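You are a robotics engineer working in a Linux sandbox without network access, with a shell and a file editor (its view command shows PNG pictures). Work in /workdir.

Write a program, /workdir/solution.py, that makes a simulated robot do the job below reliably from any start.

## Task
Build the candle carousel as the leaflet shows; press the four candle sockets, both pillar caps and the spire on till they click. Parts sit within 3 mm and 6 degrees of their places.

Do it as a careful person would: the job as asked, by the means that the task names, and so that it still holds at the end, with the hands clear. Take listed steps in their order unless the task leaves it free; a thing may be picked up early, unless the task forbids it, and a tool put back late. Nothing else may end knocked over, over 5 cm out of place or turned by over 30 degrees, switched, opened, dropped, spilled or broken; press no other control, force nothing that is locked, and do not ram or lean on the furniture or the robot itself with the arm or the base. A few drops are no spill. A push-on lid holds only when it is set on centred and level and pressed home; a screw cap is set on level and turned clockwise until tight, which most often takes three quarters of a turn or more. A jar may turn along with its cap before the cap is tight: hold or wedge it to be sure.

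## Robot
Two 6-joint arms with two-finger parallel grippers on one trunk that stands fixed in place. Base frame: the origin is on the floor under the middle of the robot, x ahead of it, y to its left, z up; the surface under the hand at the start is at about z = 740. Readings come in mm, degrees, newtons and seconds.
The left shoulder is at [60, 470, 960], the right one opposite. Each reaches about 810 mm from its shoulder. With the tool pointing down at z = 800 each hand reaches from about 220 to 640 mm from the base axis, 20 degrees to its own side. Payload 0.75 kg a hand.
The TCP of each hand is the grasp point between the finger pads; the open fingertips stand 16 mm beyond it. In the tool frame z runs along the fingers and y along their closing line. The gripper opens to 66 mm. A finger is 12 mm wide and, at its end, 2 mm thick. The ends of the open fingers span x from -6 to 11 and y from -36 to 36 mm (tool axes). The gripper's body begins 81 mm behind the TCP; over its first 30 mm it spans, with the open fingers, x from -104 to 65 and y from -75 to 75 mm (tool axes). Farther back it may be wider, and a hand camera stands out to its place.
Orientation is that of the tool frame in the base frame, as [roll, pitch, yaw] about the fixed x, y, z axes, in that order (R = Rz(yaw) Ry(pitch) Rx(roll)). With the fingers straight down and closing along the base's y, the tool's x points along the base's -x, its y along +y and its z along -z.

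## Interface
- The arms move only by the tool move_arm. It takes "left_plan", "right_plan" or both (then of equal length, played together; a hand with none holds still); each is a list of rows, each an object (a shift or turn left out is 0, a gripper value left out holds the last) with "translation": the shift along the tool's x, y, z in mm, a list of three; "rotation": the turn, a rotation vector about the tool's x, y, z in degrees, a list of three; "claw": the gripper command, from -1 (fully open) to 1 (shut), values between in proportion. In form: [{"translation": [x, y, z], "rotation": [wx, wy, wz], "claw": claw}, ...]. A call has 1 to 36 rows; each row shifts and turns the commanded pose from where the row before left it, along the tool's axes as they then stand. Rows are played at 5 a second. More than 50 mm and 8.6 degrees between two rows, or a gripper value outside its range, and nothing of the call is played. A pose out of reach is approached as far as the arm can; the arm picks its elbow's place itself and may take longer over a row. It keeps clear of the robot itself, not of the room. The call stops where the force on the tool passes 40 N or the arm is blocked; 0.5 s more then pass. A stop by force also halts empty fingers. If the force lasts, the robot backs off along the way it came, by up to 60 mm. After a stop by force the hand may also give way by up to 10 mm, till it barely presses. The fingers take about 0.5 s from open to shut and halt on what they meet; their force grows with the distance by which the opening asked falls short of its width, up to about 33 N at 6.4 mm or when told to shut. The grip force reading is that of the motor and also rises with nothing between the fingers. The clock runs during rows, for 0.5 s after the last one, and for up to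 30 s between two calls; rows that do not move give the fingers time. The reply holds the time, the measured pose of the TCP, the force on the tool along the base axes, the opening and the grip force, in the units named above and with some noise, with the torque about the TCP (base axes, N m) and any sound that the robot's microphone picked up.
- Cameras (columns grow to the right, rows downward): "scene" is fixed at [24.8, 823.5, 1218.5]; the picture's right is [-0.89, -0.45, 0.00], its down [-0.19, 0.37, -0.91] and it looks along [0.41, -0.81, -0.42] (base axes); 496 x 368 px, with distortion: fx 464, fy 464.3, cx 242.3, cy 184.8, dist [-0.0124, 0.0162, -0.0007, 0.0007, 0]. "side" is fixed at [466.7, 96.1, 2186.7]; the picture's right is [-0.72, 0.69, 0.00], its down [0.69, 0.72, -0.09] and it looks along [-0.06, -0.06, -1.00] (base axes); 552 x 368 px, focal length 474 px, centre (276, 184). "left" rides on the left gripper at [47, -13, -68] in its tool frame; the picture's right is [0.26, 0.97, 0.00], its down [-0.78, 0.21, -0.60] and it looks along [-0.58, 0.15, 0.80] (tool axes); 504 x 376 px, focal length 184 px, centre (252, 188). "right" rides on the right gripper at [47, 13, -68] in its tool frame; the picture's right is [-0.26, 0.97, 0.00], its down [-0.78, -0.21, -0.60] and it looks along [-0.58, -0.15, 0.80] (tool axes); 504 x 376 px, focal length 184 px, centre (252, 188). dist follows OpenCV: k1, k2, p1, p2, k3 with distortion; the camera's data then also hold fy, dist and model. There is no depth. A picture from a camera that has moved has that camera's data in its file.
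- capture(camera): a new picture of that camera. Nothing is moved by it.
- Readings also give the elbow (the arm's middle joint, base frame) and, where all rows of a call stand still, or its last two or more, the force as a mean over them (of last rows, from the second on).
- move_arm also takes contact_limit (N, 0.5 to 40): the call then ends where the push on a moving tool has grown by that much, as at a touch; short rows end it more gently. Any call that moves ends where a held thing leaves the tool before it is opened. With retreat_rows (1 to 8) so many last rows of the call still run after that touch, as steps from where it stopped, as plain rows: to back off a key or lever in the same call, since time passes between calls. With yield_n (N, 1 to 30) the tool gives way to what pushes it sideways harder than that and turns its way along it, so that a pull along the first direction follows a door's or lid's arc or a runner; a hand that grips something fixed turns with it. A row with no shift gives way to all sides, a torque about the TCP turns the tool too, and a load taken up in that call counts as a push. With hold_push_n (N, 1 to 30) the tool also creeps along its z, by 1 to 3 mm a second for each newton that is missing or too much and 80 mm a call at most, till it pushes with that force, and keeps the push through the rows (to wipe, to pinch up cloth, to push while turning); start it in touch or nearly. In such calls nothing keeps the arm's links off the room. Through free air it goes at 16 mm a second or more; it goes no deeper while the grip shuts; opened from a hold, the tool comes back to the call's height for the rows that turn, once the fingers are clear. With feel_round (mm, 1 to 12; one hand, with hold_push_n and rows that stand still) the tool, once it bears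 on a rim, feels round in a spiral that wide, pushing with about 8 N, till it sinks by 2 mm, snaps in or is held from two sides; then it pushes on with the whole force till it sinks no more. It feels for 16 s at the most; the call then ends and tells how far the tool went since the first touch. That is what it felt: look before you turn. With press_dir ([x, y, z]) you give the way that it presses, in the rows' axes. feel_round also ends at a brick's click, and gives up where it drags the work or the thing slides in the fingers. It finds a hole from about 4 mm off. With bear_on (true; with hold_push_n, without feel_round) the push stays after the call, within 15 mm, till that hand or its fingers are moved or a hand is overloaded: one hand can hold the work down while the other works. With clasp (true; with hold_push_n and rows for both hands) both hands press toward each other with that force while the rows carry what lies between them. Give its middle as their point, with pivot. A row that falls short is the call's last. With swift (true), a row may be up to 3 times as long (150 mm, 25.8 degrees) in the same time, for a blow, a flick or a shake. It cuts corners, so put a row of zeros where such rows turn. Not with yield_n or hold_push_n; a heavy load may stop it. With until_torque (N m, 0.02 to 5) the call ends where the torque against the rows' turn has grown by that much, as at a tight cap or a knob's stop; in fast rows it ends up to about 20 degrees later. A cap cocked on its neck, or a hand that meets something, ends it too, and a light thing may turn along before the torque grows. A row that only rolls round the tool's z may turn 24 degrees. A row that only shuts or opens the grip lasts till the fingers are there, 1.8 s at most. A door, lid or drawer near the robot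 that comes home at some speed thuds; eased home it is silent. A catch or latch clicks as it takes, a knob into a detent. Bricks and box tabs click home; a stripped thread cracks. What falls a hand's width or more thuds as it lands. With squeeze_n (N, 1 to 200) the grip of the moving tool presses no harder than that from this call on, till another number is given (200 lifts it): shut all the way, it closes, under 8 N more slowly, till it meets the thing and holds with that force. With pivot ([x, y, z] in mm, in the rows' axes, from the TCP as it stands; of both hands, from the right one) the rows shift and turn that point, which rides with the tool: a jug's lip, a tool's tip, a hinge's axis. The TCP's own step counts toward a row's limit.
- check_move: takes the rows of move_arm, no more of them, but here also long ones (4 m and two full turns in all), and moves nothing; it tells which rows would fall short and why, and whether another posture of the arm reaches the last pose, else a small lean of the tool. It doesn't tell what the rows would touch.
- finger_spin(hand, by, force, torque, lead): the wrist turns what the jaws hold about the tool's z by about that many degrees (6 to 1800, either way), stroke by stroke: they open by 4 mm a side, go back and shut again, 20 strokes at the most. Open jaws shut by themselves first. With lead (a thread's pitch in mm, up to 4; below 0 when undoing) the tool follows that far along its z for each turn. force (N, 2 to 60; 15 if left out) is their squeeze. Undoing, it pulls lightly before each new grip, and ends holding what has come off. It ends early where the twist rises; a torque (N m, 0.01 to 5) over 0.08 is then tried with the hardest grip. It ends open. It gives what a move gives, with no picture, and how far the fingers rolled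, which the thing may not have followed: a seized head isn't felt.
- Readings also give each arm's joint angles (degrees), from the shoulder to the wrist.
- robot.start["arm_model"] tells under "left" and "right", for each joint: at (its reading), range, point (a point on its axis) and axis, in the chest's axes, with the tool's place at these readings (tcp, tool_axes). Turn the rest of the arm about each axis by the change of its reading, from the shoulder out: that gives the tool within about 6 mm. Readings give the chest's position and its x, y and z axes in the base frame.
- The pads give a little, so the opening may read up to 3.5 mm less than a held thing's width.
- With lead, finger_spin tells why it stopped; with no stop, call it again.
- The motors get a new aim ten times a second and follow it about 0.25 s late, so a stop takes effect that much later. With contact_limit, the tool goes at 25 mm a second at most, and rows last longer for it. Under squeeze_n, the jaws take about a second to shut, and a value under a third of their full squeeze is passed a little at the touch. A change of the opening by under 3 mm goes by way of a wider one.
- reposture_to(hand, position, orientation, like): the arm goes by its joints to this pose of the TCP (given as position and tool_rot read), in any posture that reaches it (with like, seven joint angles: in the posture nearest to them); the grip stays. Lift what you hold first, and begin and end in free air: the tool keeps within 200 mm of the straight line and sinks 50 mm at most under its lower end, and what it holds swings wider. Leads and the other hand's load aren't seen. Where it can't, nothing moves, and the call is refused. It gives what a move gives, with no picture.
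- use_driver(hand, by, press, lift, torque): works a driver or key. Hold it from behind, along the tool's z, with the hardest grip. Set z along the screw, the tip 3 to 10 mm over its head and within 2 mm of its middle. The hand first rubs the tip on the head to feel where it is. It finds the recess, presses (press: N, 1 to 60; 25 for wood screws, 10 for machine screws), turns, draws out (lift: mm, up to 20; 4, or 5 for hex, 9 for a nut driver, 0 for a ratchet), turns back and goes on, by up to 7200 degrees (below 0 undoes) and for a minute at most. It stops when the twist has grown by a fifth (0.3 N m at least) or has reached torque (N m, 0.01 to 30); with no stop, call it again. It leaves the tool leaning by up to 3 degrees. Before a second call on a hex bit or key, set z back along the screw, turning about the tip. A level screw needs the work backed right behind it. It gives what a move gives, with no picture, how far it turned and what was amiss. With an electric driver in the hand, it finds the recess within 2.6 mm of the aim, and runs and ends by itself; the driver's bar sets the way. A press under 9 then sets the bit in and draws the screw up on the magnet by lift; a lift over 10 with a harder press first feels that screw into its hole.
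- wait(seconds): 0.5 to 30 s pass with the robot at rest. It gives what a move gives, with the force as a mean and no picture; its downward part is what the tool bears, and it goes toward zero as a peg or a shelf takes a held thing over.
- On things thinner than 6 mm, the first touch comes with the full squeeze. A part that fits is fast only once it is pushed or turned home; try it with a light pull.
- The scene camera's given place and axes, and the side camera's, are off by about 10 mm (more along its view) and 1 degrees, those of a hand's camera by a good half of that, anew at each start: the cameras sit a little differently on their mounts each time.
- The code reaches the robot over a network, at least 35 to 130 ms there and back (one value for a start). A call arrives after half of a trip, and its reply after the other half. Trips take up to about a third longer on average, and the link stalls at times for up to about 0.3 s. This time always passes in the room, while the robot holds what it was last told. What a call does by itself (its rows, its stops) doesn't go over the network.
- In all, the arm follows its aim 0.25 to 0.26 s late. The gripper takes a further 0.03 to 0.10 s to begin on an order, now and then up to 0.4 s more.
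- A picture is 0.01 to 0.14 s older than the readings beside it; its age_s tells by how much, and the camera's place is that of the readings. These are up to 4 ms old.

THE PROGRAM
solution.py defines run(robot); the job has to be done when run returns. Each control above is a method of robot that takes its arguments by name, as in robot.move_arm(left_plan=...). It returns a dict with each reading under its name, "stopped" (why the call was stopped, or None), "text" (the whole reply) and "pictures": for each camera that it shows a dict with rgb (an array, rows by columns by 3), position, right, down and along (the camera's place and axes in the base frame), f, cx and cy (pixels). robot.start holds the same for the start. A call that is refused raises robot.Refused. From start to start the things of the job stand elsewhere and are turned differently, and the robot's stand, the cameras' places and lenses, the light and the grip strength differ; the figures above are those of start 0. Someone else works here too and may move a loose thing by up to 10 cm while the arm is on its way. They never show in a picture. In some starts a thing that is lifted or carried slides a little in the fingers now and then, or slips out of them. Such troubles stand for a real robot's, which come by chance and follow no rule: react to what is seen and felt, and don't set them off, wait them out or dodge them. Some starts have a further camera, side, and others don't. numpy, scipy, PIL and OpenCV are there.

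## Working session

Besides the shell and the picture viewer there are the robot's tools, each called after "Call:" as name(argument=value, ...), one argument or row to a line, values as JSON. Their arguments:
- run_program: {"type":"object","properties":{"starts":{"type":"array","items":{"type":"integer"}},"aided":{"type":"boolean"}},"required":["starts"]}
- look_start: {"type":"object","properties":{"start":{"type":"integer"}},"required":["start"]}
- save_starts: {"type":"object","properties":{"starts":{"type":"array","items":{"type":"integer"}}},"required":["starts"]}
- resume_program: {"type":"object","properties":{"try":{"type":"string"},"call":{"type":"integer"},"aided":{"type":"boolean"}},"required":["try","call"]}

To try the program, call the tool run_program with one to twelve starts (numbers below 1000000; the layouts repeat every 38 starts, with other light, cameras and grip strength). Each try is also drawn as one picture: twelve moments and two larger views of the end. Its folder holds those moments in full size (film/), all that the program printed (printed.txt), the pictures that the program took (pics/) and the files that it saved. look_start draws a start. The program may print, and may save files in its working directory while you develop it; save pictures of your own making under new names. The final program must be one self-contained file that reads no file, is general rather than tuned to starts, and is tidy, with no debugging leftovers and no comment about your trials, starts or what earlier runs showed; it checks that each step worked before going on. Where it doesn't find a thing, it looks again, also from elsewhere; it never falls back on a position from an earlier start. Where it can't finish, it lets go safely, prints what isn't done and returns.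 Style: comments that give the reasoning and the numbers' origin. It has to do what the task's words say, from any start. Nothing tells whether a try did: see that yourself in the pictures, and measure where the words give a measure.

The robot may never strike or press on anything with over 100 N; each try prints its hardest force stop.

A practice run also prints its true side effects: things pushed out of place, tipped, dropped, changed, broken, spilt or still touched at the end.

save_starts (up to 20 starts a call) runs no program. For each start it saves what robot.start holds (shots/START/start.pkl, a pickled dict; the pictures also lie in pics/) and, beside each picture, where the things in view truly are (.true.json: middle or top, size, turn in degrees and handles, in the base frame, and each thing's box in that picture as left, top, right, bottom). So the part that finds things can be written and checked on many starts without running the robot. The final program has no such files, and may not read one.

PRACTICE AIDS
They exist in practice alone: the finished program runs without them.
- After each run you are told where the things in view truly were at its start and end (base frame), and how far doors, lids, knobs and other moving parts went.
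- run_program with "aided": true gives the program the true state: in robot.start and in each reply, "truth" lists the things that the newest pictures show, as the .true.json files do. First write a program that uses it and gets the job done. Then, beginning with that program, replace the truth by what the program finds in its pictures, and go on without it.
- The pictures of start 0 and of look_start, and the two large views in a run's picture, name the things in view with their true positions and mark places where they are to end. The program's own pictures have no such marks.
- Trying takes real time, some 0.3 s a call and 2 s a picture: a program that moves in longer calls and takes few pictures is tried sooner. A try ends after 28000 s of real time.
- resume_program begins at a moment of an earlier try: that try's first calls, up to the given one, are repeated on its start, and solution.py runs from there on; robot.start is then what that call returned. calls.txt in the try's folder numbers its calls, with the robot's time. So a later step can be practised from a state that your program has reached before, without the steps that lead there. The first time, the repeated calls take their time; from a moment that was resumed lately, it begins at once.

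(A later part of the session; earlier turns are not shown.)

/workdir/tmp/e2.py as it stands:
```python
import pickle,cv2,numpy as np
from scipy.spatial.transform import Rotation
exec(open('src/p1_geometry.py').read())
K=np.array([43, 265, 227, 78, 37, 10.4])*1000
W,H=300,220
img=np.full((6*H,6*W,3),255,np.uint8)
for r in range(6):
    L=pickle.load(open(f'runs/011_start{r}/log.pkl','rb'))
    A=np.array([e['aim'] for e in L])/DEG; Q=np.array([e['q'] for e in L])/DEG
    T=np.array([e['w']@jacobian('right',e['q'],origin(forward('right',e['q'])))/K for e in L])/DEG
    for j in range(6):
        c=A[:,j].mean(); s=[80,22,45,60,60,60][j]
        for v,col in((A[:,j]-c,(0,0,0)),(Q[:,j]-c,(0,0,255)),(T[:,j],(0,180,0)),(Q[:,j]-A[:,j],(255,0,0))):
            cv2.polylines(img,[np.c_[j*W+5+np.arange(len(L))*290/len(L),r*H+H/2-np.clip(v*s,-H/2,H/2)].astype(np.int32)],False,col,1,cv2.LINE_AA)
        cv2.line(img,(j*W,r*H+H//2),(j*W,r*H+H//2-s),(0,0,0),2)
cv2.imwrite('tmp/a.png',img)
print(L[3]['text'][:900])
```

```bash
cd /workdir && cat src/p4_vision.py src/p5_calibration.py
```

```text
# ---------------------------------------------------------------------------
# Vision. Only the hand cameras are used. A thing is found by scoring guesses of
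# its pose, and measured by fitting its edges to those of the pictures.
# ---------------------------------------------------------------------------
GAMMA = 2.4  # the lens blurs light, not pixel values, so edges are measured in light


def camera_mount(side, errors):
    """A hand camera's pose in the tool's frame: as specified, then off by errors[6:]."""
    s = SIDES[side]
    axes = [[0.25608 * s, -0.77573, -0.57678], [0.96666, 0.20552 * s, 0.15276 * s], [0, -0.59667, 0.80249]]
    return nudged(shift([47.6, -12.65 * s, -67.85]) @ spin(Rotation.from_matrix(axes).as_rotvec()), errors[6:])


def camera_pose(side, reading, errors):
    return forward(side, reading + errors[:6]) @ camera_mount(side, errors)


def sample(image, pixels):
    """An image's values at pixel positions of any array shape; zero outside of it."""
    flat = pixels.reshape(-1, 2).astype(np.float32)
    padded = np.resize(flat, (len(flat) // 1024 + 1, 1024, 2))
    values = cv2.remap(image, padded, None, cv2.INTER_LINEAR)
    return values.reshape((-1,) + image.shape[2:])[:len(flat)].reshape(pixels.shape[:-1] + image.shape[2:])


def hidden(eye, points, solids, grow=0.0):
    """Which points lie in or behind one of the solids, each grown by so many mm."""
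    if len(solids) == 0:
        return np.zeros(len(points), bool)
    start = (solids[..., :3] @ eye + solids[..., 3] - grow).T.astype(np.float32)
    rate = (np.swapaxes(solids[..., :3], 0, 1) @ (points - eye).T).astype(np.float32) + 1e-9
    crossing = -start[..., None] / rate
    enter = np.where(rate < 0, crossing, 0).max(0, initial=0)
    leave = np.where(rate > 0, crossing, 1).min(0, initial=1)
    return (enter < leave).any(0)


def in_the_way(things, eye, middle, size):
    """The solids of those things that may hide something of a ball from an eye."""
    solids = [np.zeros((0, PLANES, 4))]
    for thing in things:
        along = np.clip((thing.middle - eye) @ (middle - eye) / norm(middle - eye) ** 2, 0, 1)
        if norm(eye + along * (middle - eye) - thing.middle) < thing.shape.size + size:
            solids.append(thing.solids)
    return np.concatenate(solids)


def ramp(value, zero, one):
    return np.clip((value - zero) / (one - zero), 0, 1)


class View:
    """One picture of a hand camera, with where both arms stood for it."""

    def __init__(self, arm, picture, arms):
        self.arm, self.reading = arm, arm.reading.copy()
        self.hands = [(other, other.reading.copy(), int(round(other.opening))) for other in arms]
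        self.rgb = np.asarray(picture["rgb"], np.float32)
        self.focal = picture["f"]
        self.centre = np.array([picture["cx"], picture["cy"]]) - 0.5
        self.smooth = cv2.GaussianBlur(self.rgb, (0, 0), 0.7)
        self.light = cv2.GaussianBlur((self.rgb + 10) ** GAMMA, (0, 0), 0.6)
        self.recalibrate()

    def recalibrate(self):
        self.pose = camera_pose(self.arm.side, self.reading, self.arm.errors)
        solids = []
        for arm, reading, opening in self.hands:
            pieces = hand_shape(arm.side, opening)[0] @ inverse(forward(arm.side, reading + arm.errors[:6]))
            solids.append(pieces[:2] if arm is self.arm else pieces)
        self.fingers = np.concatenate(solids)
        vars(self).pop("coverage", None)

    def project(self, points):
        local = (points - origin(self.pose)) @ self.pose[:3, :3]
        return local[..., :2] / np.maximum(local[..., 2:], 1e-3) * self.focal + self.centre

    def shows(self, points, margin=1.5):
        """Which points are in the picture and not behind a hand."""
        inside = (abs(self.project(points) - self.centre) < self.centre - 5).all(-1)
        inside[inside] = ~hidden(origin(self.pose), points[inside], self.fingers, margin)
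        return inside

    def coverage(self):
        """Which cells of the table's grid this view shows."""
        coarse = GRID[::2, ::2] + 15 * UP
        shown = self.shows(coarse.reshape(-1, 3), 3).reshape(coarse.shape[:2])
        return shown.repeat(2, 0).repeat(2, 1)[:GRID.shape[0], :GRID.shape[1]]

    def grain(self):
        """Per pixel the doubled angle of the colour gradient, as a vector of length 0 to 1."""
        logs = cv2.GaussianBlur(np.log(self.rgb + 25), (0, 0), 1.0)
        dx, dy = (cv2.Sobel(logs, -1, *order, scale=1 / 8) for order in ((1, 0), (0, 1)))
        xx, yy, xy = (dx * dx).mean(2), (dy * dy).mean(2), (dx * dy).mean(2)
        strongest = cv2.dilate(xx + yy, np.ones((3, 3)))
        return np.dstack([xx - yy, 2 * xy]) / (0.5 * (xx + yy + strongest) + 0.015 ** 2)[..., None]

    def colours(self):
        """Per material, how well each pixel's colour fits, with the table top as the white."""
        table = box_corners(np.arange(300, 900, 15), np.arange(-600, 601, 15), [TABLE])
        logs = np.log(self.smooth + 4)
        seen = np.r_[sample(logs, self.project(table[self.shows(table)])), np.full((20, 3), 5.2)]
        whiteness = seen.mean(1) - 3 * np.ptp(seen, axis=1)
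        logs = logs - np.median(seen[whiteness >= np.percentile(whiteness, 60)], axis=0).astype(np.float32)
        self.logs = logs
        redness, yellowness = logs[..., 0] - logs[..., 1], logs[..., 1] - logs[..., 2]
        lightness = logs[..., :2].mean(2)
        warm = ramp(redness, 0.04, 0.12) * ramp(redness, 0.75, 0.55)
        return {
            "red": ramp(redness - yellowness.clip(0), 0.35, 0.65),
            "green": ramp(redness, -0.12, -0.3),
            "brass": ramp(yellowness - 0.5 * redness, 0.3, 0.55) * ramp(redness, -0.05, 0.05),
            "wood": warm * ramp(yellowness, 0.12, 0.25) * ramp(yellowness, 0.9, 0.65) * ramp(lightness, -0.9, -0.55),
            "dark": warm * ramp(yellowness, 0.7, 0.5) * ramp(lightness, -0.35, -0.6),
            "white": ramp(np.hypot(redness, yellowness), 0.25, 0.12),
        }

    def colour_of(self, shape):
        return np.maximum.reduce([self.colours[name] for name in shape.colours])

    def outline(self, thing, others=(), pixels=2.5):
        """The edge samples of a thing that this view shows, about so many pixels apart.

        Returns short strokes along the edges in the thing's frame, their weights and
        whether a twist moves them.
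        """
        eye, shape = origin(self.pose), thing.shape
        spacing = pixels * max(norm(thing.middle - eye) / self.focal, shape.size / 80)
        rows = shape.edges(carry(inverse(thing.pose), eye), spacing)
        rows = rows[self.shows(carry(thing.pose, rows[:, :3]))]
        points = carry(thing.pose, rows[:, :3])
        blockers = in_the_way([other for other in others if other is not thing], eye, thing.middle, shape.size)
        # Solids have no bores; the last 3 mm of a ray are spared for edges just inside one.
        rows = rows[~(hidden(eye, points + 3 * unit(eye - points), thing.solids, -0.15)
                      | hidden(eye, points, blockers, 0.3))]
        strokes = np.array([rows[:, :3], rows[:, :3] + 0.1 * rows[:, 3:6]])
        places, normals = self.trace(thing.pose, strokes)
        inward = self.project(carry(thing.pose, rows[:, :3] + 0.1 * rows[:, 6:9])) - places
        strokes[1] -= 0.2 * rows[:, 3:6] * ((normals * inward).sum(1) > 0)[:, None]
        return strokes, rows[:, 9], rows[:, 10] > 0

    def trace(self, pose, strokes):
        """Where strokes fall in the picture, and their normals, which point off the material."""
        places, ahead = (self.project(carry(pose, points)) for points in strokes)
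        return places, unit((ahead - places)[..., ::-1] * [1, -1])

    def nearest_edges(self, places, normals, reach):
        """Along each normal, the offset (pixels) and the clarity (0 to 1) of the likeliest edge."""
        offsets = np.arange(-reach - 1, reach + 1.01, 0.5)
        line = places[:, None] + offsets[:, None] * normals[:, None]
        aside = 0.8 * normals[:, None, ::-1] * [1, -1]
        values = sum(sample(self.light, np.clip(line + k * aside, 0, 2 * self.centre)) for k in (-1, 0, 1))
        slope = norm(values[:, 2:] - values[:, :-2])
        before, here, after = slope[:, :-2], slope[:, 1:-1], slope[:, 2:]
        contrast = here / norm(values[:, 2:-2]) / GAMMA
        clarity = contrast ** 2 / (contrast ** 2 + 0.045 ** 2) * ((here > before) & (here >= after))
        merit = clarity * np.sqrt(here / (here.max(1, keepdims=True) + 1e-6)) * np.exp(-(offsets[2:-2] / reach) ** 2)
        best = np.arange(len(places)), merit.argmax(1)
        between = (after - before)[best] / np.maximum(2 * (2 * here - before - after)[best], 1e-6)
        return offsets[2:-2][best[1]] + 0.5 * np.clip(between, -1, 1), clarity[best]


def scorer(thing, views, others=()):
    """A function that rates poses near the thing's present one, from about 0 up to 1.

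    An edge sample counts where the picture has an edge of its direction with the thing's
    colour on the inner side. The added count keeps a few lucky samples from rating high.
    """
    prepared = [(view, view.colour_of(thing.shape), *view.outline(thing, others, 3.5)) for view in views]
    total = 8 + sum(weights.sum() for _, _, _, weights, _ in prepared)

    def rate(poses, twists):
        score = np.zeros(len(poses))
        for view, colour, strokes, weights, twisting in prepared:
            for chosen, frames in ((twisting, poses @ turn(2, twists)), (~twisting, poses)):
                if chosen.any():
                    places, normals = view.trace(frames, strokes[:, chosen])
                    grain, x, y = sample(view.grain, places), normals[..., 0], normals[..., 1]
                    agreement = grain[..., 0] * (x * x - y * y) + grain[..., 1] * 2 * x * y
                    score += agreement * (0.3 + 0.7 * sample(colour, places - 1.8 * normals)) @ weights[chosen]
        return score / total
    return rate


def search(thing, views, others, spread, twist=0.0, pivot=0 * UP, count=500):
    """Moves a thing to its best rated pose and returns the rating.

    It may go by spread (three shifts, three turns about pivot) and twist about its own axis.
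    """
    rate, start = scorer(thing, views, others), thing.pose @ shift(pivot)
    spread = np.r_[spread, twist]
    random = np.random.default_rng(0)
    guesses = np.r_[np.zeros((1, 7)), random.uniform(-1, 1, (count, 7))]
    for scatter in (0.2, 0.1, 0.05, 0.025, 0):
        steps = guesses * spread
        poses = nudged(start, steps[:, :6]) @ shift(-pivot)
        scores = rate(poses, steps[:, 6])
        order = np.argsort(0.01 * norm(guesses[:, :6] * (spread[:6] > 0)) ** 2 - scores)
        guesses = np.repeat(guesses[order[:6]], 25, 0)
        guesses[1:] += random.normal(0, scatter, guesses[1:].shape)
    thing.pose = poses[order[0]] @ turn(2, steps[order[0], 6])
    return scores[order[0]]


def fit(doubts, views, others=(), reaches=(3, 2, 1.5), view_doubt=(0.4, 0.12)):
    """Fits things to the edges of the views and returns how much of each was confirmed (0 to 1).

    doubts maps a thing to (expected pose, pivot, six standard deviations about that pivot).
    Each view may be off by view_doubt (mm, degrees), so what two things are to each other
    comes out better than where they are. The views keep their corrected poses.
    """
    things = list(doubts)
    expected = [pose @ shift(pivot) for pose, pivot, _ in doubts.values()] + [view.pose for view in views]
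    deviations = np.concatenate([np.maximum(d, 1e-5) for _, _, d in doubts.values()]
                                + [np.repeat([view_doubt[0], view_doubt[1] * DEG], 3)] * len(views))
    for reach in reaches:
        matches = []
        for (i, thing), (k, view) in itertools.product(enumerate(things), enumerate(views, len(things))):
            strokes, weights, _ = view.outline(thing, others)
            if len(weights):
                places, normals = view.trace(thing.pose, strokes)
                offsets, clarity = view.nearest_edges(places, normals, reach)
                edges = places + offsets[:, None] * normals
                matches.append((i, k, thing, view, strokes[0], normals, edges, weights, clarity))
        for _ in range(4):
            frames = [thing.pose @ shift(doubts[thing][1]) for thing in things] + [view.pose for view in views]
            matrix = np.diag(deviations ** -2.0)
            pull = matrix @ np.concatenate([step_between(a, b) for a, b in zip(frames, expected)])
            confirmed, shown = np.zeros(len(things)), np.full(len(things), 4.0)
            for i, k, thing, view, local, normals, edges, weights, clarity in matches:
                points = carry(thing.pose, local)
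                places = view.project(points)
                misses = ((edges - places) * normals).sum(1)
                slopes = ((view.project(points + 0.01 * np.eye(3)[:, None]) - places) * normals).sum(2).T / 0.01
                rows = np.zeros((len(points), len(frames), 6))
                for index, sign in ((i, 1), (k, -1)):
                    rows[:, index] = sign * np.c_[slopes, np.cross(points - origin(frames[index]), slopes)]
                rows = rows.reshape(len(points), -1)
                trust = weights * clarity / (1 + (misses / (0.45 * reach)) ** 2) ** 2 / 0.6 ** 2
                matrix += rows.T @ (rows * trust[:, None])
                pull += rows.T @ (trust * misses)
                confirmed[i] += weights @ ((abs(misses) < 0.9) * ramp(clarity, 0.1, 0.4))
                shown[i] += weights.sum()
            steps = np.linalg.solve(matrix, pull).reshape(-1, 6)
            for thing, frame, step in zip(things, frames, steps):
                thing.pose = nudged(frame, step) @ shift(-doubts[thing][1])
            for view, step in zip(views, steps[len(things):]):
                view.pose = nudged(view.pose, step)
    return confirmed / shown, matrix


# ---------------------------------------------------------------------------
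# Calibration. The base, seen from many postures, is the gauge from which each
# arm's joint offsets and camera mount are worked out anew at every start.
# ---------------------------------------------------------------------------
CELL = 4.0
GRID = np.stack(np.meshgrid(np.arange(180, 840, CELL), np.arange(-660, 661, CELL), [TABLE], indexing="ij"), -1)[:, :, 0]
# Typical sizes of the twelve errors of an arm.
ERROR_SIZES = np.r_[np.array([1.2, 0.6, 0.6, 2.5, 2.5, 1.5]) * DEG, [5.0] * 3, [0.4 * DEG] * 3]


def from_above(views, colour, height):
    """A map over GRID of how much of a colour the views agree on at a height over the table.

    Also returns how many views show each cell.
    """
    total, count = np.zeros(GRID.shape[:2]), np.zeros(GRID.shape[:2])
    for view in views:
        total += view.coverage * sample(view.colours[colour], view.project(GRID + height * UP))
        count += view.coverage
    return total / np.maximum(count, 1), count


def disc_kernel(radius, surround):
    """Averages over a disc, less the average over a ring around it."""
    steps = np.arange(-int(surround / CELL), int(surround / CELL) + 1) * CELL
    distance = np.hypot(steps, steps[:, None])
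    inner, outer = distance <= radius, (distance > radius) & (distance <= surround)
    return inner / inner.sum() - outer / outer.sum()


def spot_base(views, near=None):
    """Where the views show a dark disc of the base's size, and how clearly (0 to 1)."""
    dark, count = from_above(views, "dark", 10)
    match = cv2.filter2D((dark - 0.4) * (count > 0), -1, disc_kernel(100, 135))
    if near is not None:
        match[norm(GRID - near) > 130] = -1
    return GRID.reshape(-1, 3)[match.argmax()], match.max()


class Calibration:
    def __init__(self, arms, base):
        self.arms, self.base = arms, base
        self.sightings = []  # (view, index into places, base's pose in the camera, weight matrix)
        self.places = []     # x, y and yaw of each place in which the base has stood
        self.base_moved()

    def base_moved(self):
        self.places.append(np.r_[origin(self.base.pose)[:2], yaw_of(self.base.pose)])

    def count(self, arm):
        return sum(view.arm is arm for view, *_ in self.sightings)

    def add(self, view, others=()):
        """Measures the base in one view on its own and, if that is sound, solves again."""
        view.recalibrate()
        others = [other for other in others if other is not self.base]
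        seen = Thing(BASE, standing(spot_base([view], origin(self.base.pose))[0], yaw_of(self.base.pose)))
        loose = {seen: (seen.pose, 18 * UP, [30, 30, 30, 0.1, 0.1, 10])}
        fit(loose, [view], others, (12, 8, 5, 3), (0.1, 0.03))
        search(seen, [view], others, np.zeros(6), BASE.symmetry / 2)
        (confirmed,), matrix = fit(loose, [view], others, (5, 3, 2, 1.5), (0.1, 0.03))
        covariance = inverse(matrix)[:6, :6]
        TRACE("sighting", view.arm.side, confirmed, np.sqrt(np.diag(covariance)) * [1, 1, 1, 57, 57, 57])
        # The yaw is known to half a degree only where several holes are in view.
        if confirmed < 0.6 or covariance[5, 5] > (0.5 * DEG) ** 2:
            return False
        self.sightings.append((view, len(self.places) - 1, inverse(view.pose) @ seen.pose,
                               np.linalg.cholesky(inverse(covariance)).T))
        self.solve()
        return True

    def misses(self, unknowns):
        errors, places = unknowns[:24].reshape(2, 12) * ERROR_SIZES, unknowns[24:].reshape(-1, 3)
        rows = []
        for view, index, relative, weight in self.sightings:
            seen = camera_pose(view.arm.side, view.reading, errors[self.arms.index(view.arm)]) @ relative
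            x, y, yaw = places[index]
            rows.append(weight @ np.r_[carry(seen, 18 * UP) - [x, y, TABLE + 18], -seen[1, 2], seen[0, 2],
                                       wrap(yaw_of(seen) - yaw, BASE.symmetry)])
        return np.array(rows)

    def solve(self):
        """Gauss-Newton steps in which a sighting that disagrees with the rest loses its weight."""
        yaws = np.array([yaw_of(camera_pose(view.arm.side, view.reading, view.arm.errors) @ relative)
                         for view, index, relative, _ in self.sightings if index == len(self.places) - 1])
        self.places[-1][2] = min(yaws, key=lambda yaw: abs(wrap(yaws - yaw, BASE.symmetry)).sum())
        unknowns = np.concatenate([arm.errors / ERROR_SIZES for arm in self.arms] + self.places)
        prior = (np.arange(len(unknowns)) < 24).astype(float)
        for tolerance in (100, 25, 8, 5):
            misses = self.misses(unknowns)
            slopes = np.array([(self.misses(unknowns + step) - misses).ravel() / 1e-4
                               for step in 1e-4 * np.eye(len(unknowns))])
            trusted = slopes * np.repeat(1 / (1 + (norm(misses) / tolerance) ** 2), 6)
            unknowns -= np.linalg.solve(trusted @ slopes.T + np.diag(prior + 1e-6),
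                                        trusted @ misses.ravel() + prior * unknowns)
        for arm, errors in zip(self.arms, unknowns[:24].reshape(2, 12)):
            arm.errors = errors * ERROR_SIZES
        self.places = list(unknowns[24:].reshape(-1, 3))
        self.base.pose = standing(np.r_[self.places[-1][:2], TABLE], self.places[-1][2])
        self.residuals = norm(self.misses(unknowns))
```

```bash
cd /workdir && for f in dev/lab.py dev/ed.py dev/trace.py dev/e1.py dev/e2.py dev/x0.py tmp/cal.py tmp/ov2.py; do echo "=== $f"; cat $f; done; ls tmp runs
```

```text
=== dev/lab.py
"""offline helpers: from lab import *"""
import os; os.environ['OMP_NUM_THREADS']='1'; os.environ['OPENBLAS_NUM_THREADS']='1'
import glob,pickle,sys,time
for _f in sorted(glob.glob('/workdir/src/p*.py')): exec(compile(open(_f).read(),_f,'exec'))
np.set_printoptions(precision=2,suppress=True,linewidth=200)
def TRACE(*a): print(*[('%.2f'%x if isinstance(x,float) else x) for x in a])
class FA:
    def __init__(s,side,errors=None): s.side=side; s.errors=np.zeros(12) if errors is None else errors; s.reading=np.array([0,0,90,0,90,0.])*DEG; s.opening=66; s.held=None; s.grip=None
    q=Arm.q; pose=Arm.pose; mirrored=Arm.mirrored
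    heard=''
    def read(s,r): Arm.read(s,r)
def arms0():
    return {'left':FA('left',np.r_[np.array([-0.551,0.133,0.039,0.532,-1.469,0.675])*DEG,-4.4,1.15,1.0,0,0,0]),
            'right':FA('right',np.r_[np.array([0.122,-0.026,0.591,-0.53,-0.914,1.23])*DEG,-.87,2.64,.73,np.array([-.52,-.36,.06])*DEG])}
def view_of(e,arms):
    for s,a in arms.items():
        if 'reading' in e: a.reading=e['reading'][s]; a.opening=e['w'][s]
        elif 'q' in e: a.reading=e['q'][s]-arms0()[s].errors[:6]; a.opening=e['w'][s]
        else: a.read(e['last'])
    return View(arms[e['h']],e['pics'][e['h']],list(arms.values()))
def draw(view,things,others=None,size=480,around=None,half=None,text=''):
    P=[view.outline(t,others if others is not None else things) for t in things]
    U=[view.trace(t.pose,p[0])[0] for t,p in zip(things,P)]
    if around is None:
        u=U[0] if len(U[0]) else np.array([[0,0],[504,376]]); c=(u.min(0)+u.max(0))/2; h=half or np.ptp(u,axis=0).max()/2*1.15+6
    else: c=view.project(np.array(around,float)) if len(around)==3 else np.array(around,float); h=half
    s=size/(2*h); A=np.array([[-s,0,size/2+s*c[0]],[0,-s,size/2+s*c[1]]])
    im=cv2.warpAffine((255*(view.rgb[...,::-1]/255)**.75).astype(np.uint8),A,(size,size),flags=cv2.INTER_CUBIC)
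    for k,u in enumerate(U):
        for x in u@A[:,:2].T+A[:,2]: cv2.circle(im,(int(x[0]*4),int(x[1]*4)),4,[(255,255,0),(255,0,255),(0,255,0),(255,80,0)][k%4],-1,cv2.LINE_AA,2)
    cv2.putText(im,text,(4,14),0,.45,(0,0,255)); return im
def sheet(ims,cols,out='/workdir/tmp/a.png'):
    ims=list(ims)
    while len(ims)%cols: ims.append(ims[0]*0)
    cv2.imwrite(out,np.vstack([np.hstack(ims[k:k+cols]) for k in range(0,len(ims),cols)]))
def fitshape(make,x0,groups,sig=3.,vd=(.4,.12),iters=4,reach=2,verbose=True):
    """groups: list of (thing, views, doubt6[, others]); returns params (last = edge bias px is printed only)"""
    x=np.array(x0,float); n=len(x); init=[g[0].pose.copy() for g in groups]
    for it in range(iters):
        sh=make(*x); alt=[make(*(x+.25*e)) for e in np.eye(n)]
        H=np.diag(np.r_[np.ones(n)/np.square(sig),1e6]); g=H@np.r_[x0-x,0]; R=[]
        for (t,V,d,*O),p0 in zip(groups,init):
            O=O[0] if O else []
            t.shape=sh
            for v in V: v.recalibrate()
            fit({t:(p0,0*UP,d)},V,O,(reach+1,reach),vd); rows=[];res=[];W=[]
            for k,v in enumerate(V):
                s,w,_=v.outline(t,O,1.5)
                if len(w)<3: continue
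                u,nn=v.trace(t.pose,s); off,cl=v.nearest_edges(u,nn,reach); J=np.zeros((len(u),n+7+6*len(V)))
                for j,a in enumerate(alt):
                    u2,n2=v.trace(t.pose,v.outline(Thing(a,t.pose),[],.4)[0])
                    D=((u[:,None]-u2)**2).sum(2)+30*(1-nn@n2.T); m=D.argmin(1); J[:,j]=((u2[m]-u)*(n2[m]+nn)/2).sum(1)/.25; cl=cl*(D.min(1)<1.5)
                P=carry(t.pose,s[0]); sl=((v.project(P+.01*np.eye(3)[:,None])-u)*nn).sum(2).T/.01; J[:,n]=1
                J[:,n+1:n+7]=np.c_[sl,np.cross(P-origin(t.pose),sl)]; J[:,n+7+6*k:n+13+6*k]=np.c_[sl,np.cross(P-origin(v.pose),sl)]
                rows.append(J);res.append(off);W.append(w*cl/(1+(off/(.4*reach))**2)**2/.36)
            J=np.vstack(rows);r=np.concatenate(res);W=np.concatenate(W); R.append(r[W>.1])
            A=J.T@(J*W[:,None])+np.diag(np.r_[np.zeros(n+1),np.maximum(d,1e-5)**-2.,np.tile(np.repeat([vd[0],vd[1]*DEG],3),len(V))**-2.]); b=J.T@(W*r)
            S=np.linalg.solve(A[n+1:,n+1:],np.c_[A[n+1:,:n+1],b[n+1:]]); H+=A[:n+1,:n+1]-A[:n+1,n+1:]@S[:,:-1]; g+=b[:n+1]-A[:n+1,n+1:]@S[:,-1]
        x+=np.linalg.solve(H,g)[:n]; H2=H.copy(); H2[n,n]-=1e6-1
    if verbose: print(sh.name,x,'+-',np.sqrt(np.diag(inverse(H)))[:n],'mad %.3f'%np.median(abs(np.concatenate(R))),'bias %.2f'%np.linalg.solve(H2,g)[n])
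    for g in groups: g[0].shape=make(*x)
    return x
=== dev/ed.py
def sub(f,a,b):
    f=[g for g in __import__('glob').glob('/workdir/src/*.py')+__import__('glob').glob('/workdir/dev/*.py') if f in g.split('/')[-1]][0]
    s=open(f).read(); assert s.count(a)==1,(f,a,s.count(a)); open(f,'w').write(s.replace(a,b))
def between(f,a,b,new):
    f=[g for g in __import__('glob').glob('/workdir/src/*.py') if f in g.split('/')[-1]][0]
    s=open(f).read(); assert s.count(a)==1,(f,a,s.count(a)); i=s.index(a); j=s.index(b,i+len(a)) if b else len(s); open(f,'w').write(s[:i]+new+s[j:])
=== dev/trace.py
import pickle, time
LOG = []
_T = open("trace.txt", "w")
def _fmt(a):
    if isinstance(a, np.ndarray): return np.array2string(a, precision=2, suppress_small=True, max_line_width=250, floatmode="fixed")
    if isinstance(a, (float, np.floating)): return "%.2f" % a
    return str(a)
def TRACE(*a):
    _T.write(" ".join(_fmt(x) for x in a) + "\n"); _T.flush()

=== dev/e1.py
CAL={'left':[-0.551,0.133,0.039,0.532,-1.469,0.675],'right':[0.122,-0.026,0.591,-0.53,-0.914,1.23]}
PINCH=np.array([2.5,0,8.])
def at(p,yaw,tilt): return shift(p)@hand_attitude(yaw*DEG,tilt*DEG)@shift(-PINCH)
def choose(a,p,yaw,tilt):
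    for d in sorted(range(-70,71,2),key=abs):
        T=at(p,yaw+d,tilt); q=backward(a.side,lift(np.linspace(-10,45,6))@T)
        if joint_room(q).min()>0: return T
    print('infeasible',p); raise Trouble('x')
def high(a,T):
    q=backward(a.side,T); return np.r_[q[0],10*DEG,75*DEG,q[3:]]
def joint(a,q1):
    n=int(abs(q1-a.q).max()/(4*DEG))+4
    a.trim*=0
    a.follow(a.q+((1-np.cos(np.linspace(0,np.pi,n+1)[1:]))/2)[:,None]*(q1-a.q))
def raised(a,T,z):
    T=lift(max(z-T[2,3],0))@T
    w=origin(T)-HAND_LENGTH*T[:3,2]-shoulder(a.side); r=norm(w[:2]); m=np.sqrt(585**2-w[2]**2)
    if r>m: T=shift(np.r_[w[:2]*(m/r-1),0])@T
    return backward(a.side,T)
def go(a,T,z=1000):
    joint(a,raised(a,a.pose,z)); joint(a,raised(a,T,z)); joint(a,backward(a.side,lift(40.)@T)); a.follow(a.line_to(T,5))
def cap(a,tag):
    r=a.robot.capture(camera=a.side)
    LOG.append(dict(tag=tag,h=a.side,kind='cap',pics={a.side:dict(r['pictures'][a.side])},q={s:b.q for s,b in ARMS.items()},w={s:b.opening for s,b in ARMS.items()},truth=r.get('truth')))
    return r.get('truth')
def tr(a,tag,name):
    t=[t for t in cap(a,tag) or [] if name in t['name']]
    if t:
        t=min(t,key=lambda t:norm(np.array(t['centre'][:2])-origin(a.pose)[:2])); TRACE('TRUTH',tag,t['centre'],t['tilt'],t['foot_top_z'],'pinch',carry(a.pose,PINCH),a.opening)
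    else: TRACE('NOTRUTH',tag,'pinch',carry(a.pose,PINCH),a.opening)
ARMS={}
B=np.array([442,23,758.])
def park(a,z=800):
    y=-55*SIDES[a.side]+25*SIDES[a.side]
    T=choose(a,np.r_[B[:2],z+70]-heading(y*DEG)*210,y,25)
    go(a,T)
def job(a,name,p,yaw,tilt,w,dest,yaw2,depth,press,zc=1000,obs=800):
    o=ARMS['left' if a.side=='right' else 'right']
    TRACE('=====',name)
    T=choose(a,np.array(p,float),yaw,tilt); a.set_opening(w+24)
    go(a,T); a.settle(T,PINCH); tr(a,name+' pre',name)
    a.set_opening(0,5); tr(a,name+' shut',name); TRACE(a.reply[a.side+'_grip_force'])
    a.follow(a.line_to(lift(40.)@a.pose,3)); tr(a,name+' up',name)
    G=choose(a,np.array(dest,float),yaw2,tilt)
    go(a,G,zc); a.settle(G,PINCH); tr(a,name+' hover',name); cap(o,name+' hover')
    S=a.pose; a.heard=''
    for d in np.arange(4,depth,4.):
        a.follow(backward(a.side,lift(-d+np.array([3,2,1,0.]))@S)); s=step_between(lift(-d)@S,a.pose)
        TRACE('down',d,s[:3],s[3:]/DEG,a.reply[a.side+'_force'])
        if s[2]>6: break
    tr(a,name+' down',name)
    for F in press:
        a.follow([backward(a.side,lift(a.pose[2,3]-S[2,3]-1)@S)]*3,force=[-F*UP]*3); s=step_between(S,a.pose)
        TRACE('press',F,s[:3],s[3:]/DEG,a.reply[a.side+'_force'],[l for l in a.reply['text'].split('\n') if 'lick' in l or 'ound' in l],[k for k in a.reply if 'left' not in k and 'right' not in k])
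    TRACE('click' in a.heard)
    tr(a,name+' pressed',name)
    a.follow([a.q]*2); a.set_opening(w+20,4)
    a.follow(a.line_to(lift(40.)@a.pose,5)); tr(a,name+' done',name); cap(o,name+' done')
def run(robot):
    for s in SIDES:
        ARMS[s]=Arm(robot,s); ARMS[s].errors[:6]=np.array(CAL[s])*DEG
    l,r=ARMS['left'],ARMS['right']
    H=lambda R,a,z: np.r_[(B+R*heading((178+a)*DEG))[:2],z]
    try:
        park(l); park(r)
        job(l,'socket',(321,373,772),-10,30,18,H(81,-45,784),-50,30,(5,10,15,20,25))
        job(l,'red candle',(376,363,797),-10,30,13,H(81,-45,797+36),-50,36,(5,))
        park(l)
        job(r,'bush',(289,-295,756),37,25,20,H(0,0,778),52,30,(5,))
        job(r,'tree',(265,-202,772),90,40,26,(265,-202,776),90,20,())
        job(r,'turntable',(548,-288,890),0,30,8,H(0,0,890+30),52,50,(5,),1030)
        job(r,'pillar',(559,-199,865),10,30,16,H(72.4,0,865+18),52,40,(5,),1030)
        job(r,'pillar',(567,-145,865),30,30,16,H(72.4,180,865+18),70,40,(5,),1030)
        park(r,900)
    except Trouble as e: print(e)
    finally: pickle.dump(LOG,open('log.pkl','wb'))
=== dev/e2.py
def rep(a,aim):
    a.aim=aim; pose=forward(a.side,aim)
    a.read(a.robot.reposture_to(hand=a.side, position=origin(pose).tolist(),
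            orientation=Rotation.from_matrix(pose[:3, :3]).as_euler("xyz", degrees=True).tolist(),
            like=np.insert(a.mirrored(aim) / DEG, 2, 0).tolist()))
def log(a,tag):
    LOG.append(dict(tag=tag,aim=a.aim.copy(),q=a.reading.copy(),w=np.r_[a.reply['right_force'],1000*np.array(a.reply['right_torque'])],t=a.reply['clock'],text=a.reply['text']))
def run(robot):
    a=Arm(robot,'right')
    k=int(robot.start['truth'][0]['centre'][0])
    print(k)
    mode=MODES[k]
    tilt=(0,30)[mode%2]
    T=shift(shoulder('right')+heading(30*DEG)*(520,640)[mode%2]+[0,0,-10])@hand_attitude(30*DEG,(0,38)[mode%2]*DEG)
    q=backward('right',T); print(q/DEG)
    rep(a,q)
    S=[1]*10+[-1]*20+[1]*20
    d=np.array([.05,.2,.1,.1,.1,.1])*DEG
    if mode//2==0:
        for s in S: rep(a,a.aim+s*d); log(a,'rep')
        for i in range(6): a.read(robot.wait(seconds=2)); log(a,'wait')
    if mode//2==1:
        for s in S: a.play([a.aim+s*d]); log(a,'row')
        for i in range(6): a.play([a.aim]*2); log(a,'still')
    if mode//2==2:
        for v in (heading(30*DEG)*.5,heading(120*DEG)*.5):
          for s in S[4:-10]:
            T=shift(s*v)@T; a.play([backward('right',T)]); log(a,'tr')
    pickle.dump(LOG,open('log.pkl','wb'))
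MODES={442: 0, 470: 1, 566: 2, 493: 3, 393: 4, 549: 5}
=== dev/x0.py
import numpy as np, time, pickle
from scipy.spatial.transform import Rotation as Rot
LOG=[]
SG={'left':-1,'right':1}
def rx(a): c,s=np.cos(a),np.sin(a); return np.array([[1,0,0],[0,c,-s],[0,s,c]])
def ry(a): c,s=np.cos(a),np.sin(a); return np.array([[c,0,s],[0,1,0],[-s,0,c]])
def rz(a): c,s=np.cos(a),np.sin(a); return np.array([[c,-s,0],[s,c,0],[0,0,1]])
rad=np.radians; deg=np.degrees
def SH(h): return np.array([60.,-470*SG[h],960.])
UP=np.array([59.55,0,300.]); FORE=300.; HAND=199.7
def fk(h,q):
    R=rz(q[0])@ry(q[1]); p=SH(h)+R@UP
    R=R@ry(q[2]); p=p+R[:,2]*FORE
    R=R@rz(q[3])@ry(q[4])@rz(q[5])
    return p+R[:,2]*HAND,R
def ik(h,p,R):
    w=p-R[:,2]*HAND-SH(h)
    q0=np.arctan2(w[1],w[0]); r=np.hypot(w[0],w[1]); d=np.hypot(r,w[2]); a=np.linalg.norm(UP); o=np.arctan2(UP[0],UP[2])
    c=(d*d-a*a-FORE**2)/(2*a*FORE)
    if abs(c)>1: return None
    e=np.arccos(c)
    q1=np.arctan2(r,w[2])-np.arctan2(FORE*np.sin(e),a+FORE*np.cos(e))-o
    q2=e+o
    M=(rz(q0)@ry(q1+q2)).T@R
    return np.array([q0,q1,q2,np.arctan2(M[1,2],M[0,2]),np.arccos(np.clip(M[2,2],-1,1)),np.arctan2(M[2,1],-M[2,0])])
def pose(r,h):
    return np.array(r[h+'_position'],float), Rot.from_euler('xyz',r[h+'_tool_rot'],degrees=True).as_matrix()
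def joints(r,h):
    a=np.array(r[h+'_joint angles'])[[0,1,3,4,5,6]]; s=SG[h]
    return rad(a*[s,1,1,s,1,s])
def like(h,q):
    s=SG[h]; a=deg(q)*[s,1,1,s,1,s]
    return [float(x) for x in (a[0],a[1],0,a[2],a[3],a[4],a[5])]
DOWN=np.diag([-1.,1,-1])
def ori(yaw=0,pitch=0): return rz(rad(yaw))@ry(-rad(pitch))@DOWN
def radial(h,p): d=np.array(p)[:2]-SH(h)[:2]; return deg(np.arctan2(d[1],d[0]))
class B:
    def __init__(s,robot):
        s.r=robot; s.last=robot.start
        s.cmd={h:pose(s.last,h) for h in('left','right')}; s.tag=''
    def log(s,kind,h,r):
        LOG.append(dict(kind=kind,h=h,tag=s.tag,cmd=dict(s.cmd),last={k:v for k,v in s.last.items() if k not in('pictures','arm_model')},
           pics={c:dict(p) for c,p in r.get('pictures',{}).items()},truth=r.get('truth')))
    def rep(s,h,p,R):
        p=np.array(p,float)
        s.last=s.r.reposture_to(hand=h,position=list(map(float,p)),orientation=list(map(float,Rot.from_matrix(R).as_euler('xyz',degrees=True))),like=like(h,ik(h,p,R)))
        s.cmd[h]=(p,R); s.log('rep',h,s.last)
    def go(s,h,p,R,step=30,claw=None,still=0,**kw):
        p0,R0=s.cmd[h]; p=np.array(p,float)
        q=ik(h,p,R)
        if q is None or q[2]<rad(25): print('unreachable',h,p); return False
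        w=Rot.from_matrix(R0.T@R).as_rotvec(degrees=True)
        n=int(max(1,np.ceil(np.linalg.norm(p-p0)/step),np.ceil(np.linalg.norm(w)/6)))
        rows=[];Rc=R0
        for i in range(n):
            rows.append(dict(translation=list(map(float,Rc.T@(p-p0)/n)),rotation=list(map(float,w/n))))
            if claw is not None: rows[-1]['claw']=claw
            Rc=Rc@Rot.from_rotvec(w/n,degrees=True).as_matrix()
        s.last=s.r.move_arm(**{h+'_plan':rows+[{}]*still},**kw)
        s.cmd[h]=(p,R)
        if s.last['stopped']:
            print('STOP',s.last['stopped']); s.cmd[h]=pose(s.last,h)
        s.log('go',h,s.last)
        return True
    def cap(s,c):
        r=s.r.capture(camera=c); s.log('cap',c,r)
        return r
def save(): pickle.dump(LOG,open('log.pkl','wb'))
=== tmp/cal.py
import sys; sys.path.insert(0,'dev')
import lab
from lab import *
lab.TRACE=lambda *a:None
lab.EDGE_GAMMA=float(sys.argv[1])
for run in ('006_start0','008_start4','008_start15','008_start18','008_start20','008_start23'):
    L=pickle.load(open(f'runs/{run}/log.pkl','rb')); A={s:FA(s) for s in SIDES}
    E={h:[e for e in L if e['kind']=='cap' and e['tag']=='cal' and e['h']==h][:26] for h in SIDES}
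    t=[t for t in E['left'][0]['truth'] if t['name']=='carousel base'][0]
    base=Thing(BASE,standing([t['centre'][0]+20,t['centre'][1]-20,740])); C=Calibration(list(A.values()),base)
    t0=time.time(); ok=[C.add(view_of(e,A)) for h in SIDES for e in E[h][:10]]; t1=time.time()-t0
    e10={s:a.errors.copy() for s,a in A.items()}; p10=C.places[0].copy()
    sv=C.solve; C.solve=lambda:None
    ok+=[C.add(view_of(e,A)) for h in SIDES for e in E[h][10:]]
    pe=np.array([carry(camera_pose(v.arm.side,v.reading,v.arm.errors)@r,18*UP)-[*p10[:2],758] for v,_,r,_ in C.sightings[sum(ok[:20]):]])
    sv()
    print(run,sum(ok),len(ok),'t%.1f'%t1,'truth',t['centre'][:2],t['yaw'],p10*[1,1,57.3],C.places[0]*[1,1,57.3],'pred rms',np.sqrt((pe**2).mean(0)),'res',np.percentile(C.residuals,[50,90,100]))
    for s,a in A.items(): print('   ',a.errors/ERROR_SIZES*np.r_[1.2,.6,.6,2.5,2.5,1.5,5,5,5,.4,.4,.4],(a.errors-e10[s])[6:9])
    if run=='006_start0': pickle.dump({s:a.errors for s,a in A.items()},open('tmp/cal0.pkl','wb'))
=== tmp/ov2.py
import sys; sys.path.insert(0,'tmp')
from ov import *
for s,e in pickle.load(open('tmp/cal0.pkl','rb')).items(): A[s].errors=e
def G(sh,p,y,E,d=[3,3,3,.002,.002,.1],O=[]):
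    V=[view_of(e,A) for e in E]; t=Thing(sh,standing(p,y*DEG))
    s=search(t,V,O,[4,4,2,0,0,0],{TURNTABLE:1.1,FAN:.4}.get(sh,.02))
    q,M=fit({t:(t.pose,0*UP,d)},V,O)
    print('   ',sh.name,'%.2f'%s,q,origin(t.pose)-p,'%.1f %.1f'%(lean(t.pose)/DEG,yaw_of(t.pose)/DEG))
    return t,V,np.array(d),O
H=[.7,.7,2,.02,.02,.1]
ims=[]
def go(make,x,groups,show=(0,)):
    fitshape(make,x,groups,sig=1.5,iters=6,reach=2.5)
    for k in show: ims.append(draw(groups[k][1][0],[groups[k][0]],size=380))
go(lambda rf,zf,r,ri,zl,rl:Shape("socket",["brass"],[(0,0),(5,0),(5,8),(11,8),(rf,zf),(r,zf+.01),(r,zl),(rl,26),(0,26)],holes=[(0,0,26,ri)]),[14,10,8.8,7.6,24,9.3],
  [G(SOCKET,[321,373,750],0,[f('socket pre'),L6[230],L6[228],L6[236]]),G(SOCKET,[311,318,750],0,[f('socket pre'),L6[228],L6[236]])])
go(lambda r,z,z2,c:Shape("candle",["red"],[(0,0),(r-c,0),(r,c),(r,z),(.7,z2),(.6,73),(0,73)]),[6.5,60,68,1],
  [G(CANDLE,[378,364,787.5],0,[f('red candle up')]),G(CANDLE,[387,81,779],0,[f('red candle hover')])])
go(lambda r,c,zi,ri:Shape("bush",["white"],[(0,0),(r-c,0),(r,c),(r,20),(0,20)],holes=[(0,0,zi,ri)]),[10,.8,18.5,4.3],[G(BUSH,[289,-295,740],0,[f('bush pre'),L6[249],L6[251]])])
go(lambda r0,z0,r1,z1,r2,z2,z3,r3,z4,z5:Shape("tree",["green"],[(0,0),(r0-.8,0),(r0,.8),(r0,z0),(r1,z0),(r1,z1),(r2,z2),(r2,z3),(r3,z4),(r3,z5),(0,52)]),[8,10,13,17,10.5,22,31,8,35,39],[G(TREE,[265,-202,740],0,[f('tree pre'),L6[269],L6[271],L6[273]])])
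go(lambda r,z,r2,z2,z3,z4:Shape("cap",["red"],[(0,0),(r,0),(r,z),(r2,z2),(4.3,z3),(0,z4)]),[9.5,13,7.8,17.5,20.5,21.5],[G(CAP,[415,-114,740],0,[L6[281],L6[277],L6[279]])])
go(lambda r,z,z2:Shape("spire",["brass"],[(0,0),(r,0),(r,z),(0,z2)]),[6.5,15,33],[G(SPIRE,[417.5,-421.5,740],0,[L6[257],L6[255]])])
go(lambda r,z,rp,c,c2:Shape("pillar",["wood"],[(0,0),(r-c,0),(r,c),(r,z),(rp,z),(rp,148-c2),(rp-c2,148),(0,148)]),[8,128,4,1,1.5],[G(PILLAR,[370,27,761],0,[f('pillar hover')],[3,3,3,.02,.02,1]),G(PILLAR,[559,-199,744],0,[f('pillar pre'),L6[293],L6[295]])])
go(lambda R,z0,z1,r,z2,rp,Rh,rh:Shape("tt",["wood","brass"],[(0,0),(4,0),(4,z0),(R,z0),(R,z1),(r,z1),(r,z2),(rp,z2),(rp,189),(1,191),(0,191)],holes=[(*p,rh) for p in ring(Rh,z1,3)]),[46,22,30,4,150,2.2,30,9.2],[G(TURNTABLE,[548,-288,749],-98,[f('turntable pre'),L6[287],L6[285],L6[289],L6[293]])])
go(lambda l,w,c,r1,r2:Shape("bar",["dark"],plates=[board(l,w,10,c)],holes=[(-72,0,10,r1),(0,0,10,r2),(72,0,10,r1)]),[170,22,2.5,5.5,6],[G(BAR,[378,-256,740],-62,[L6[261],L6[263],L6[265],L6[281]])])
def fan(w0,x1,w1,x2,w2,z,a,r,h,rb,z0):
    half=np.array([(11,w0),(x1,w1),(x2,w2)]); o=np.r_[half*[1,-1],half[::-1]]
    return Shape("fan",["wood","dark"],[(0,z0),(r,z0),(r,h),(0,h)],[(turn(2,k*45*DEG)@lift(z)@turn(0,a*5*DEG)@lift(-.8),o,1.6) for k in range(8)],holes=[(0,0,h,rb)])
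go(fan,[3.5,70,15.5,79.5,7,11,7,11,32,2.6,0],[G(FAN,[538,360,740],-136,[L6[244],L6[240],L6[242],L6[234]])])
go(lambda l,w,c:Shape("crack",["wood"],plates=[board(l*3,w*3,18,c)]),[72,33.5,2.5],[G(CANDLE_RACK,[333,285,740],-100.5,[L6[230],L6[228],L6[236],L6[234],f('socket pre'),L6[96]])])
go(lambda l,w,c:Shape("prack",["wood"],plates=[board(l*3,w*3,18,c)]),[77,33,2.5],[G(PILLAR_RACK,[556,-226,740],-98,[L6[289],L6[287],L6[293],L6[295],L6[285]])])
sheet(ims,4)
runs:
002_start1
004_start0
005_start0
006_start0
007_start0
008_start0
008_start15
008_start18
008_start20
008_start23
008_start4
009_start38
010_start0
011_start0
011_start1
011_start2
011_start3
011_start4
011_start5

tmp:
a.png
an.py
an2.py
an3.py
b.png
bl.py
cal.py
cal0.pkl
cal2.py
cal3.py
crop.py
e2.py
fit0.py
fit1.py
hand.py
lag.py
lag2.py
lag3.py
lay.py
lens.py
lm.py
m.py
mont.py
o2.txt
ov.py
ov2.py
prof.py
rd.py
rect.py
t.py
top.py
tri.py
```

View /workdir/start0/pics/000_scene.png

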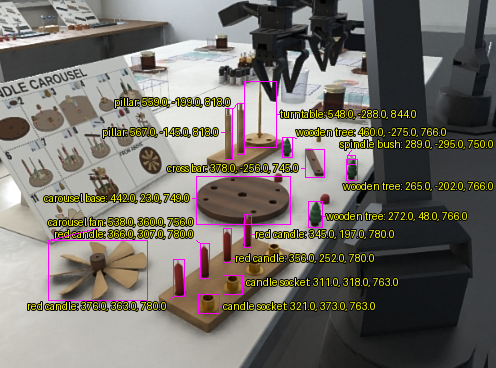

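View /workdir/start0/pics/000_side.png

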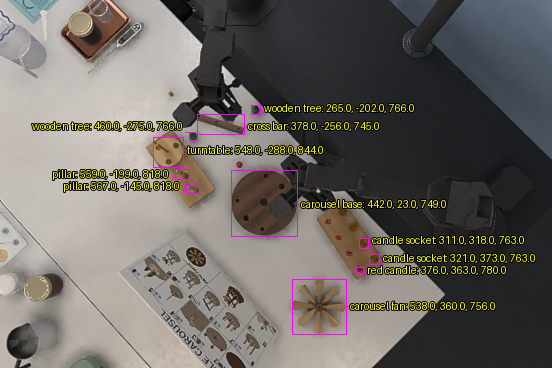

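```bash
cd /workdir && cat tmp/lay.py tmp/rect.py; ls pics runs/005_start0 runs/007_start0 runs/009_start38 | head -60; cat shots/0/pics/000_side.true.json | head -60
```

```text
import json,collections,numpy as np
D=collections.defaultdict(list)
for i in range(38):
    t=json.load(open(f'shots/{i}/pics/000_scene.true.json'))['things']
    for x in t: D[x['name']].append((i,x))
for n,l in D.items():
    c=np.array([x['centre'] for i,x in l]); 
    print(n,len(l),'min',c.min(0),'max',c.max(0),set(tuple(x['size']) for i,x in l),set(tuple(x['foot_top_z']) for i,x in l), set(k for i,x in l for k in x))
for n in ['carousel base','turntable','cross bar','carousel fan']:
    print(n,[(i,int(x['centre'][0]),int(x['centre'][1]),int(x['yaw'])) for i,x in D[n]])
import sys; sys.path.insert(0,'dev')
from x0 import *
import cv2
np.set_printoptions(precision=3,suppress=True,linewidth=200)
L=pickle.load(open('runs/006_start0/log.pkl','rb'))
# nominal mount
for h in('left','right'):
    A=[];Rs=[]
    for i in range(38):
        s=pickle.load(open(f'shots/{i}/start.pkl','rb')); c=s['pictures'][h]; p,R=pose(s,h)
        C=np.array([c['right'],c['down'],c['along']]).T
        A.append(R.T@(c['position']-p)); Rs.append(R.T@C)
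    print(h,np.mean(A,0),np.std(A,0)); print(np.round(Rot.from_matrix(Rs).mean().as_matrix(),5).tolist(),np.std(Rs,0).max())
print([ (s:=pickle.load(open(f'shots/{i}/start.pkl','rb')))['arm_model']['left']['point'][1]+s['chest position'] for i in range(0,38,6)])
ims=[]
E=[e for e in L if e['kind']=='cap' and e['tag']=='cal']
for e in E[::8]:
    c=e['pics'][e['h']]; C=np.array([c['right'],c['down'],c['along']]).T
    g=np.arange(-130,130,.65); X,Y=np.meshgrid(g+442,23-g)
    P=(np.stack([X,Y,X*0+758],-1)-c['position'])@C
    u=(P[...,:2]/P[...,2:]*c['f']+[c['cx'],c['cy']]).astype(np.float32)
    im=cv2.remap(c['rgb'][:,:,::-1],u[...,0],u[...,1],cv2.INTER_LINEAR); cv2.circle(im,(200,200),154,(0,255,0)); ims.append(im)
cv2.imwrite('tmp/a.png',np.vstack([np.hstack(ims[k:k+4]) for k in range(0,12,4)]))
pics:

runs/005_start0:
calls.txt
film
film.png
log.pkl
pics
printed.txt
solution.py

runs/007_start0:
calls.txt
film
film.png
log.pkl
pics
printed.txt
solution.py

runs/009_start38:
calls.txt
film
film.png
log.pkl
pics
printed.txt
solution.py
{"time_s": 0.0, "things": [{"name": "carousel base", "centre": [442.0, 23.0, 749.0], "size": [200.0, 200.0, 18.0], "yaw": 178.0, "tilt": 0, "foot_top_z": [740.0, 758.0], "box": [231, 170, 297, 236]}, {"name": "red candle", "centre": [376.0, 363.0, 780.0], "size": [13.0, 13.0, 73.0], "yaw": -100.0, "tilt": 0, "foot_top_z": [744.0, 817.0], "box": [356, 267, 363, 273]}, {"name": "red candle", "centre": [366.0, 307.0, 780.0], "size": [13.0, 13.0, 73.0], "yaw": -100.0, "tilt": 0, "foot_top_z": [744.0, 817.0]}, {"name": "red candle", "centre": [356.0, 252.0, 780.0], "size": [13.0, 13.0, 73.0], "yaw": -100.0, "tilt": 0, "foot_top_z": [744.0, 817.0]}, {"name": "red candle", "centre": [345.0, 197.0, 780.0], "size": [13.0, 13.0, 73.0], "yaw": -100.0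, "tilt": 0, "foot_top_z": [744.0, 817.0]}, {"name": "spindle bush", "centre": [289.0, -295.0, 750.0], "size": [20.0, 20.0, 20.0], "yaw": -174.0, "tilt": 0, "foot_top_z": [740.0, 760.0]}, {"name": "turntable", "centre": [548.0, -288.0, 844.0], "size": [92.0, 92.0, 191.0], "yaw": -98.0, "tilt": 0, "foot_top_z": [749.0, 940.0], "box": [153, 137, 183, 167]}, {"name": "wooden tree", "centre": [272.0, 48.0, 766.0], "size": [26.0, 26.0, 52.0], "yaw": -56.0, "tilt": 0, "foot_top_z": [740.0, 792.0]}, {"name": "wooden tree", "centre": [460.0, -275.0, 766.0], "size": [26.0, 26.0, 52.0], "yaw": -178.0, "tilt": 0, "foot_top_z": [740.0, 792.0], "box": [189, 132, 197, 140]}, {"name": "wooden tree", "centre": [265.0, -202.0, 766.0], "size": [26.0, 26.0, 52.0], "yaw": -96.0, "tilt": 0, "foot_top_z": [740.0, 792.0], "box": [251, 105, 260, 114]}, {"name": "pillar", "centre": [567.0, -145.0, 818.0], "size": [16.0, 16.0, 148.0], "yaw": -98.0, "tilt": 0, "foot_top_z": [744.0, 892.0], "box": [186, 185, 199, 193]}, {"name": "pillar", "centre": [559.0, -199.0, 818.0], "size": [16.0, 16.0, 148.0], "yaw": -98.0, "tilt": 0, "foot_top_z": [744.0, 892.0], "box": [175, 169, 189, 179]}, {"name": "cross bar", "centre": [378.0, -256.0, 745.0], "size": [170.0, 22.0, 10.0], "yaw": -62.0, "tilt": 0, "foot_top_z": [740.0, 750.0], "box": [197, 114, 244, 134]}, {"name": "carousel fan", "centre": [538.0, 360.0, 756.0], "size": [159.0, 159.0, 32.0], "yaw": -136.0, "tilt": 0, "foot_top_z": [740.0, 772.0], "box": [292, 279, 346, 334]}, {"name": "candle socket", "centre": [321.0, 373.0, 763.0], "size": [28.0, 28.0, 26.0], "yaw": -100.0, "tilt": 0, "foot_top_z": [750.0, 776.0], "box": [369, 254, 379, 264]}, {"name": "candle socket", "centre": [311.0, 318.0, 763.0], "size": [28.0, 28.0, 26.0], "yaw": -100.0, "tilt":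 0, "foot_top_z": [750.0, 776.0], "box": [359, 238, 368, 248]}]}
```

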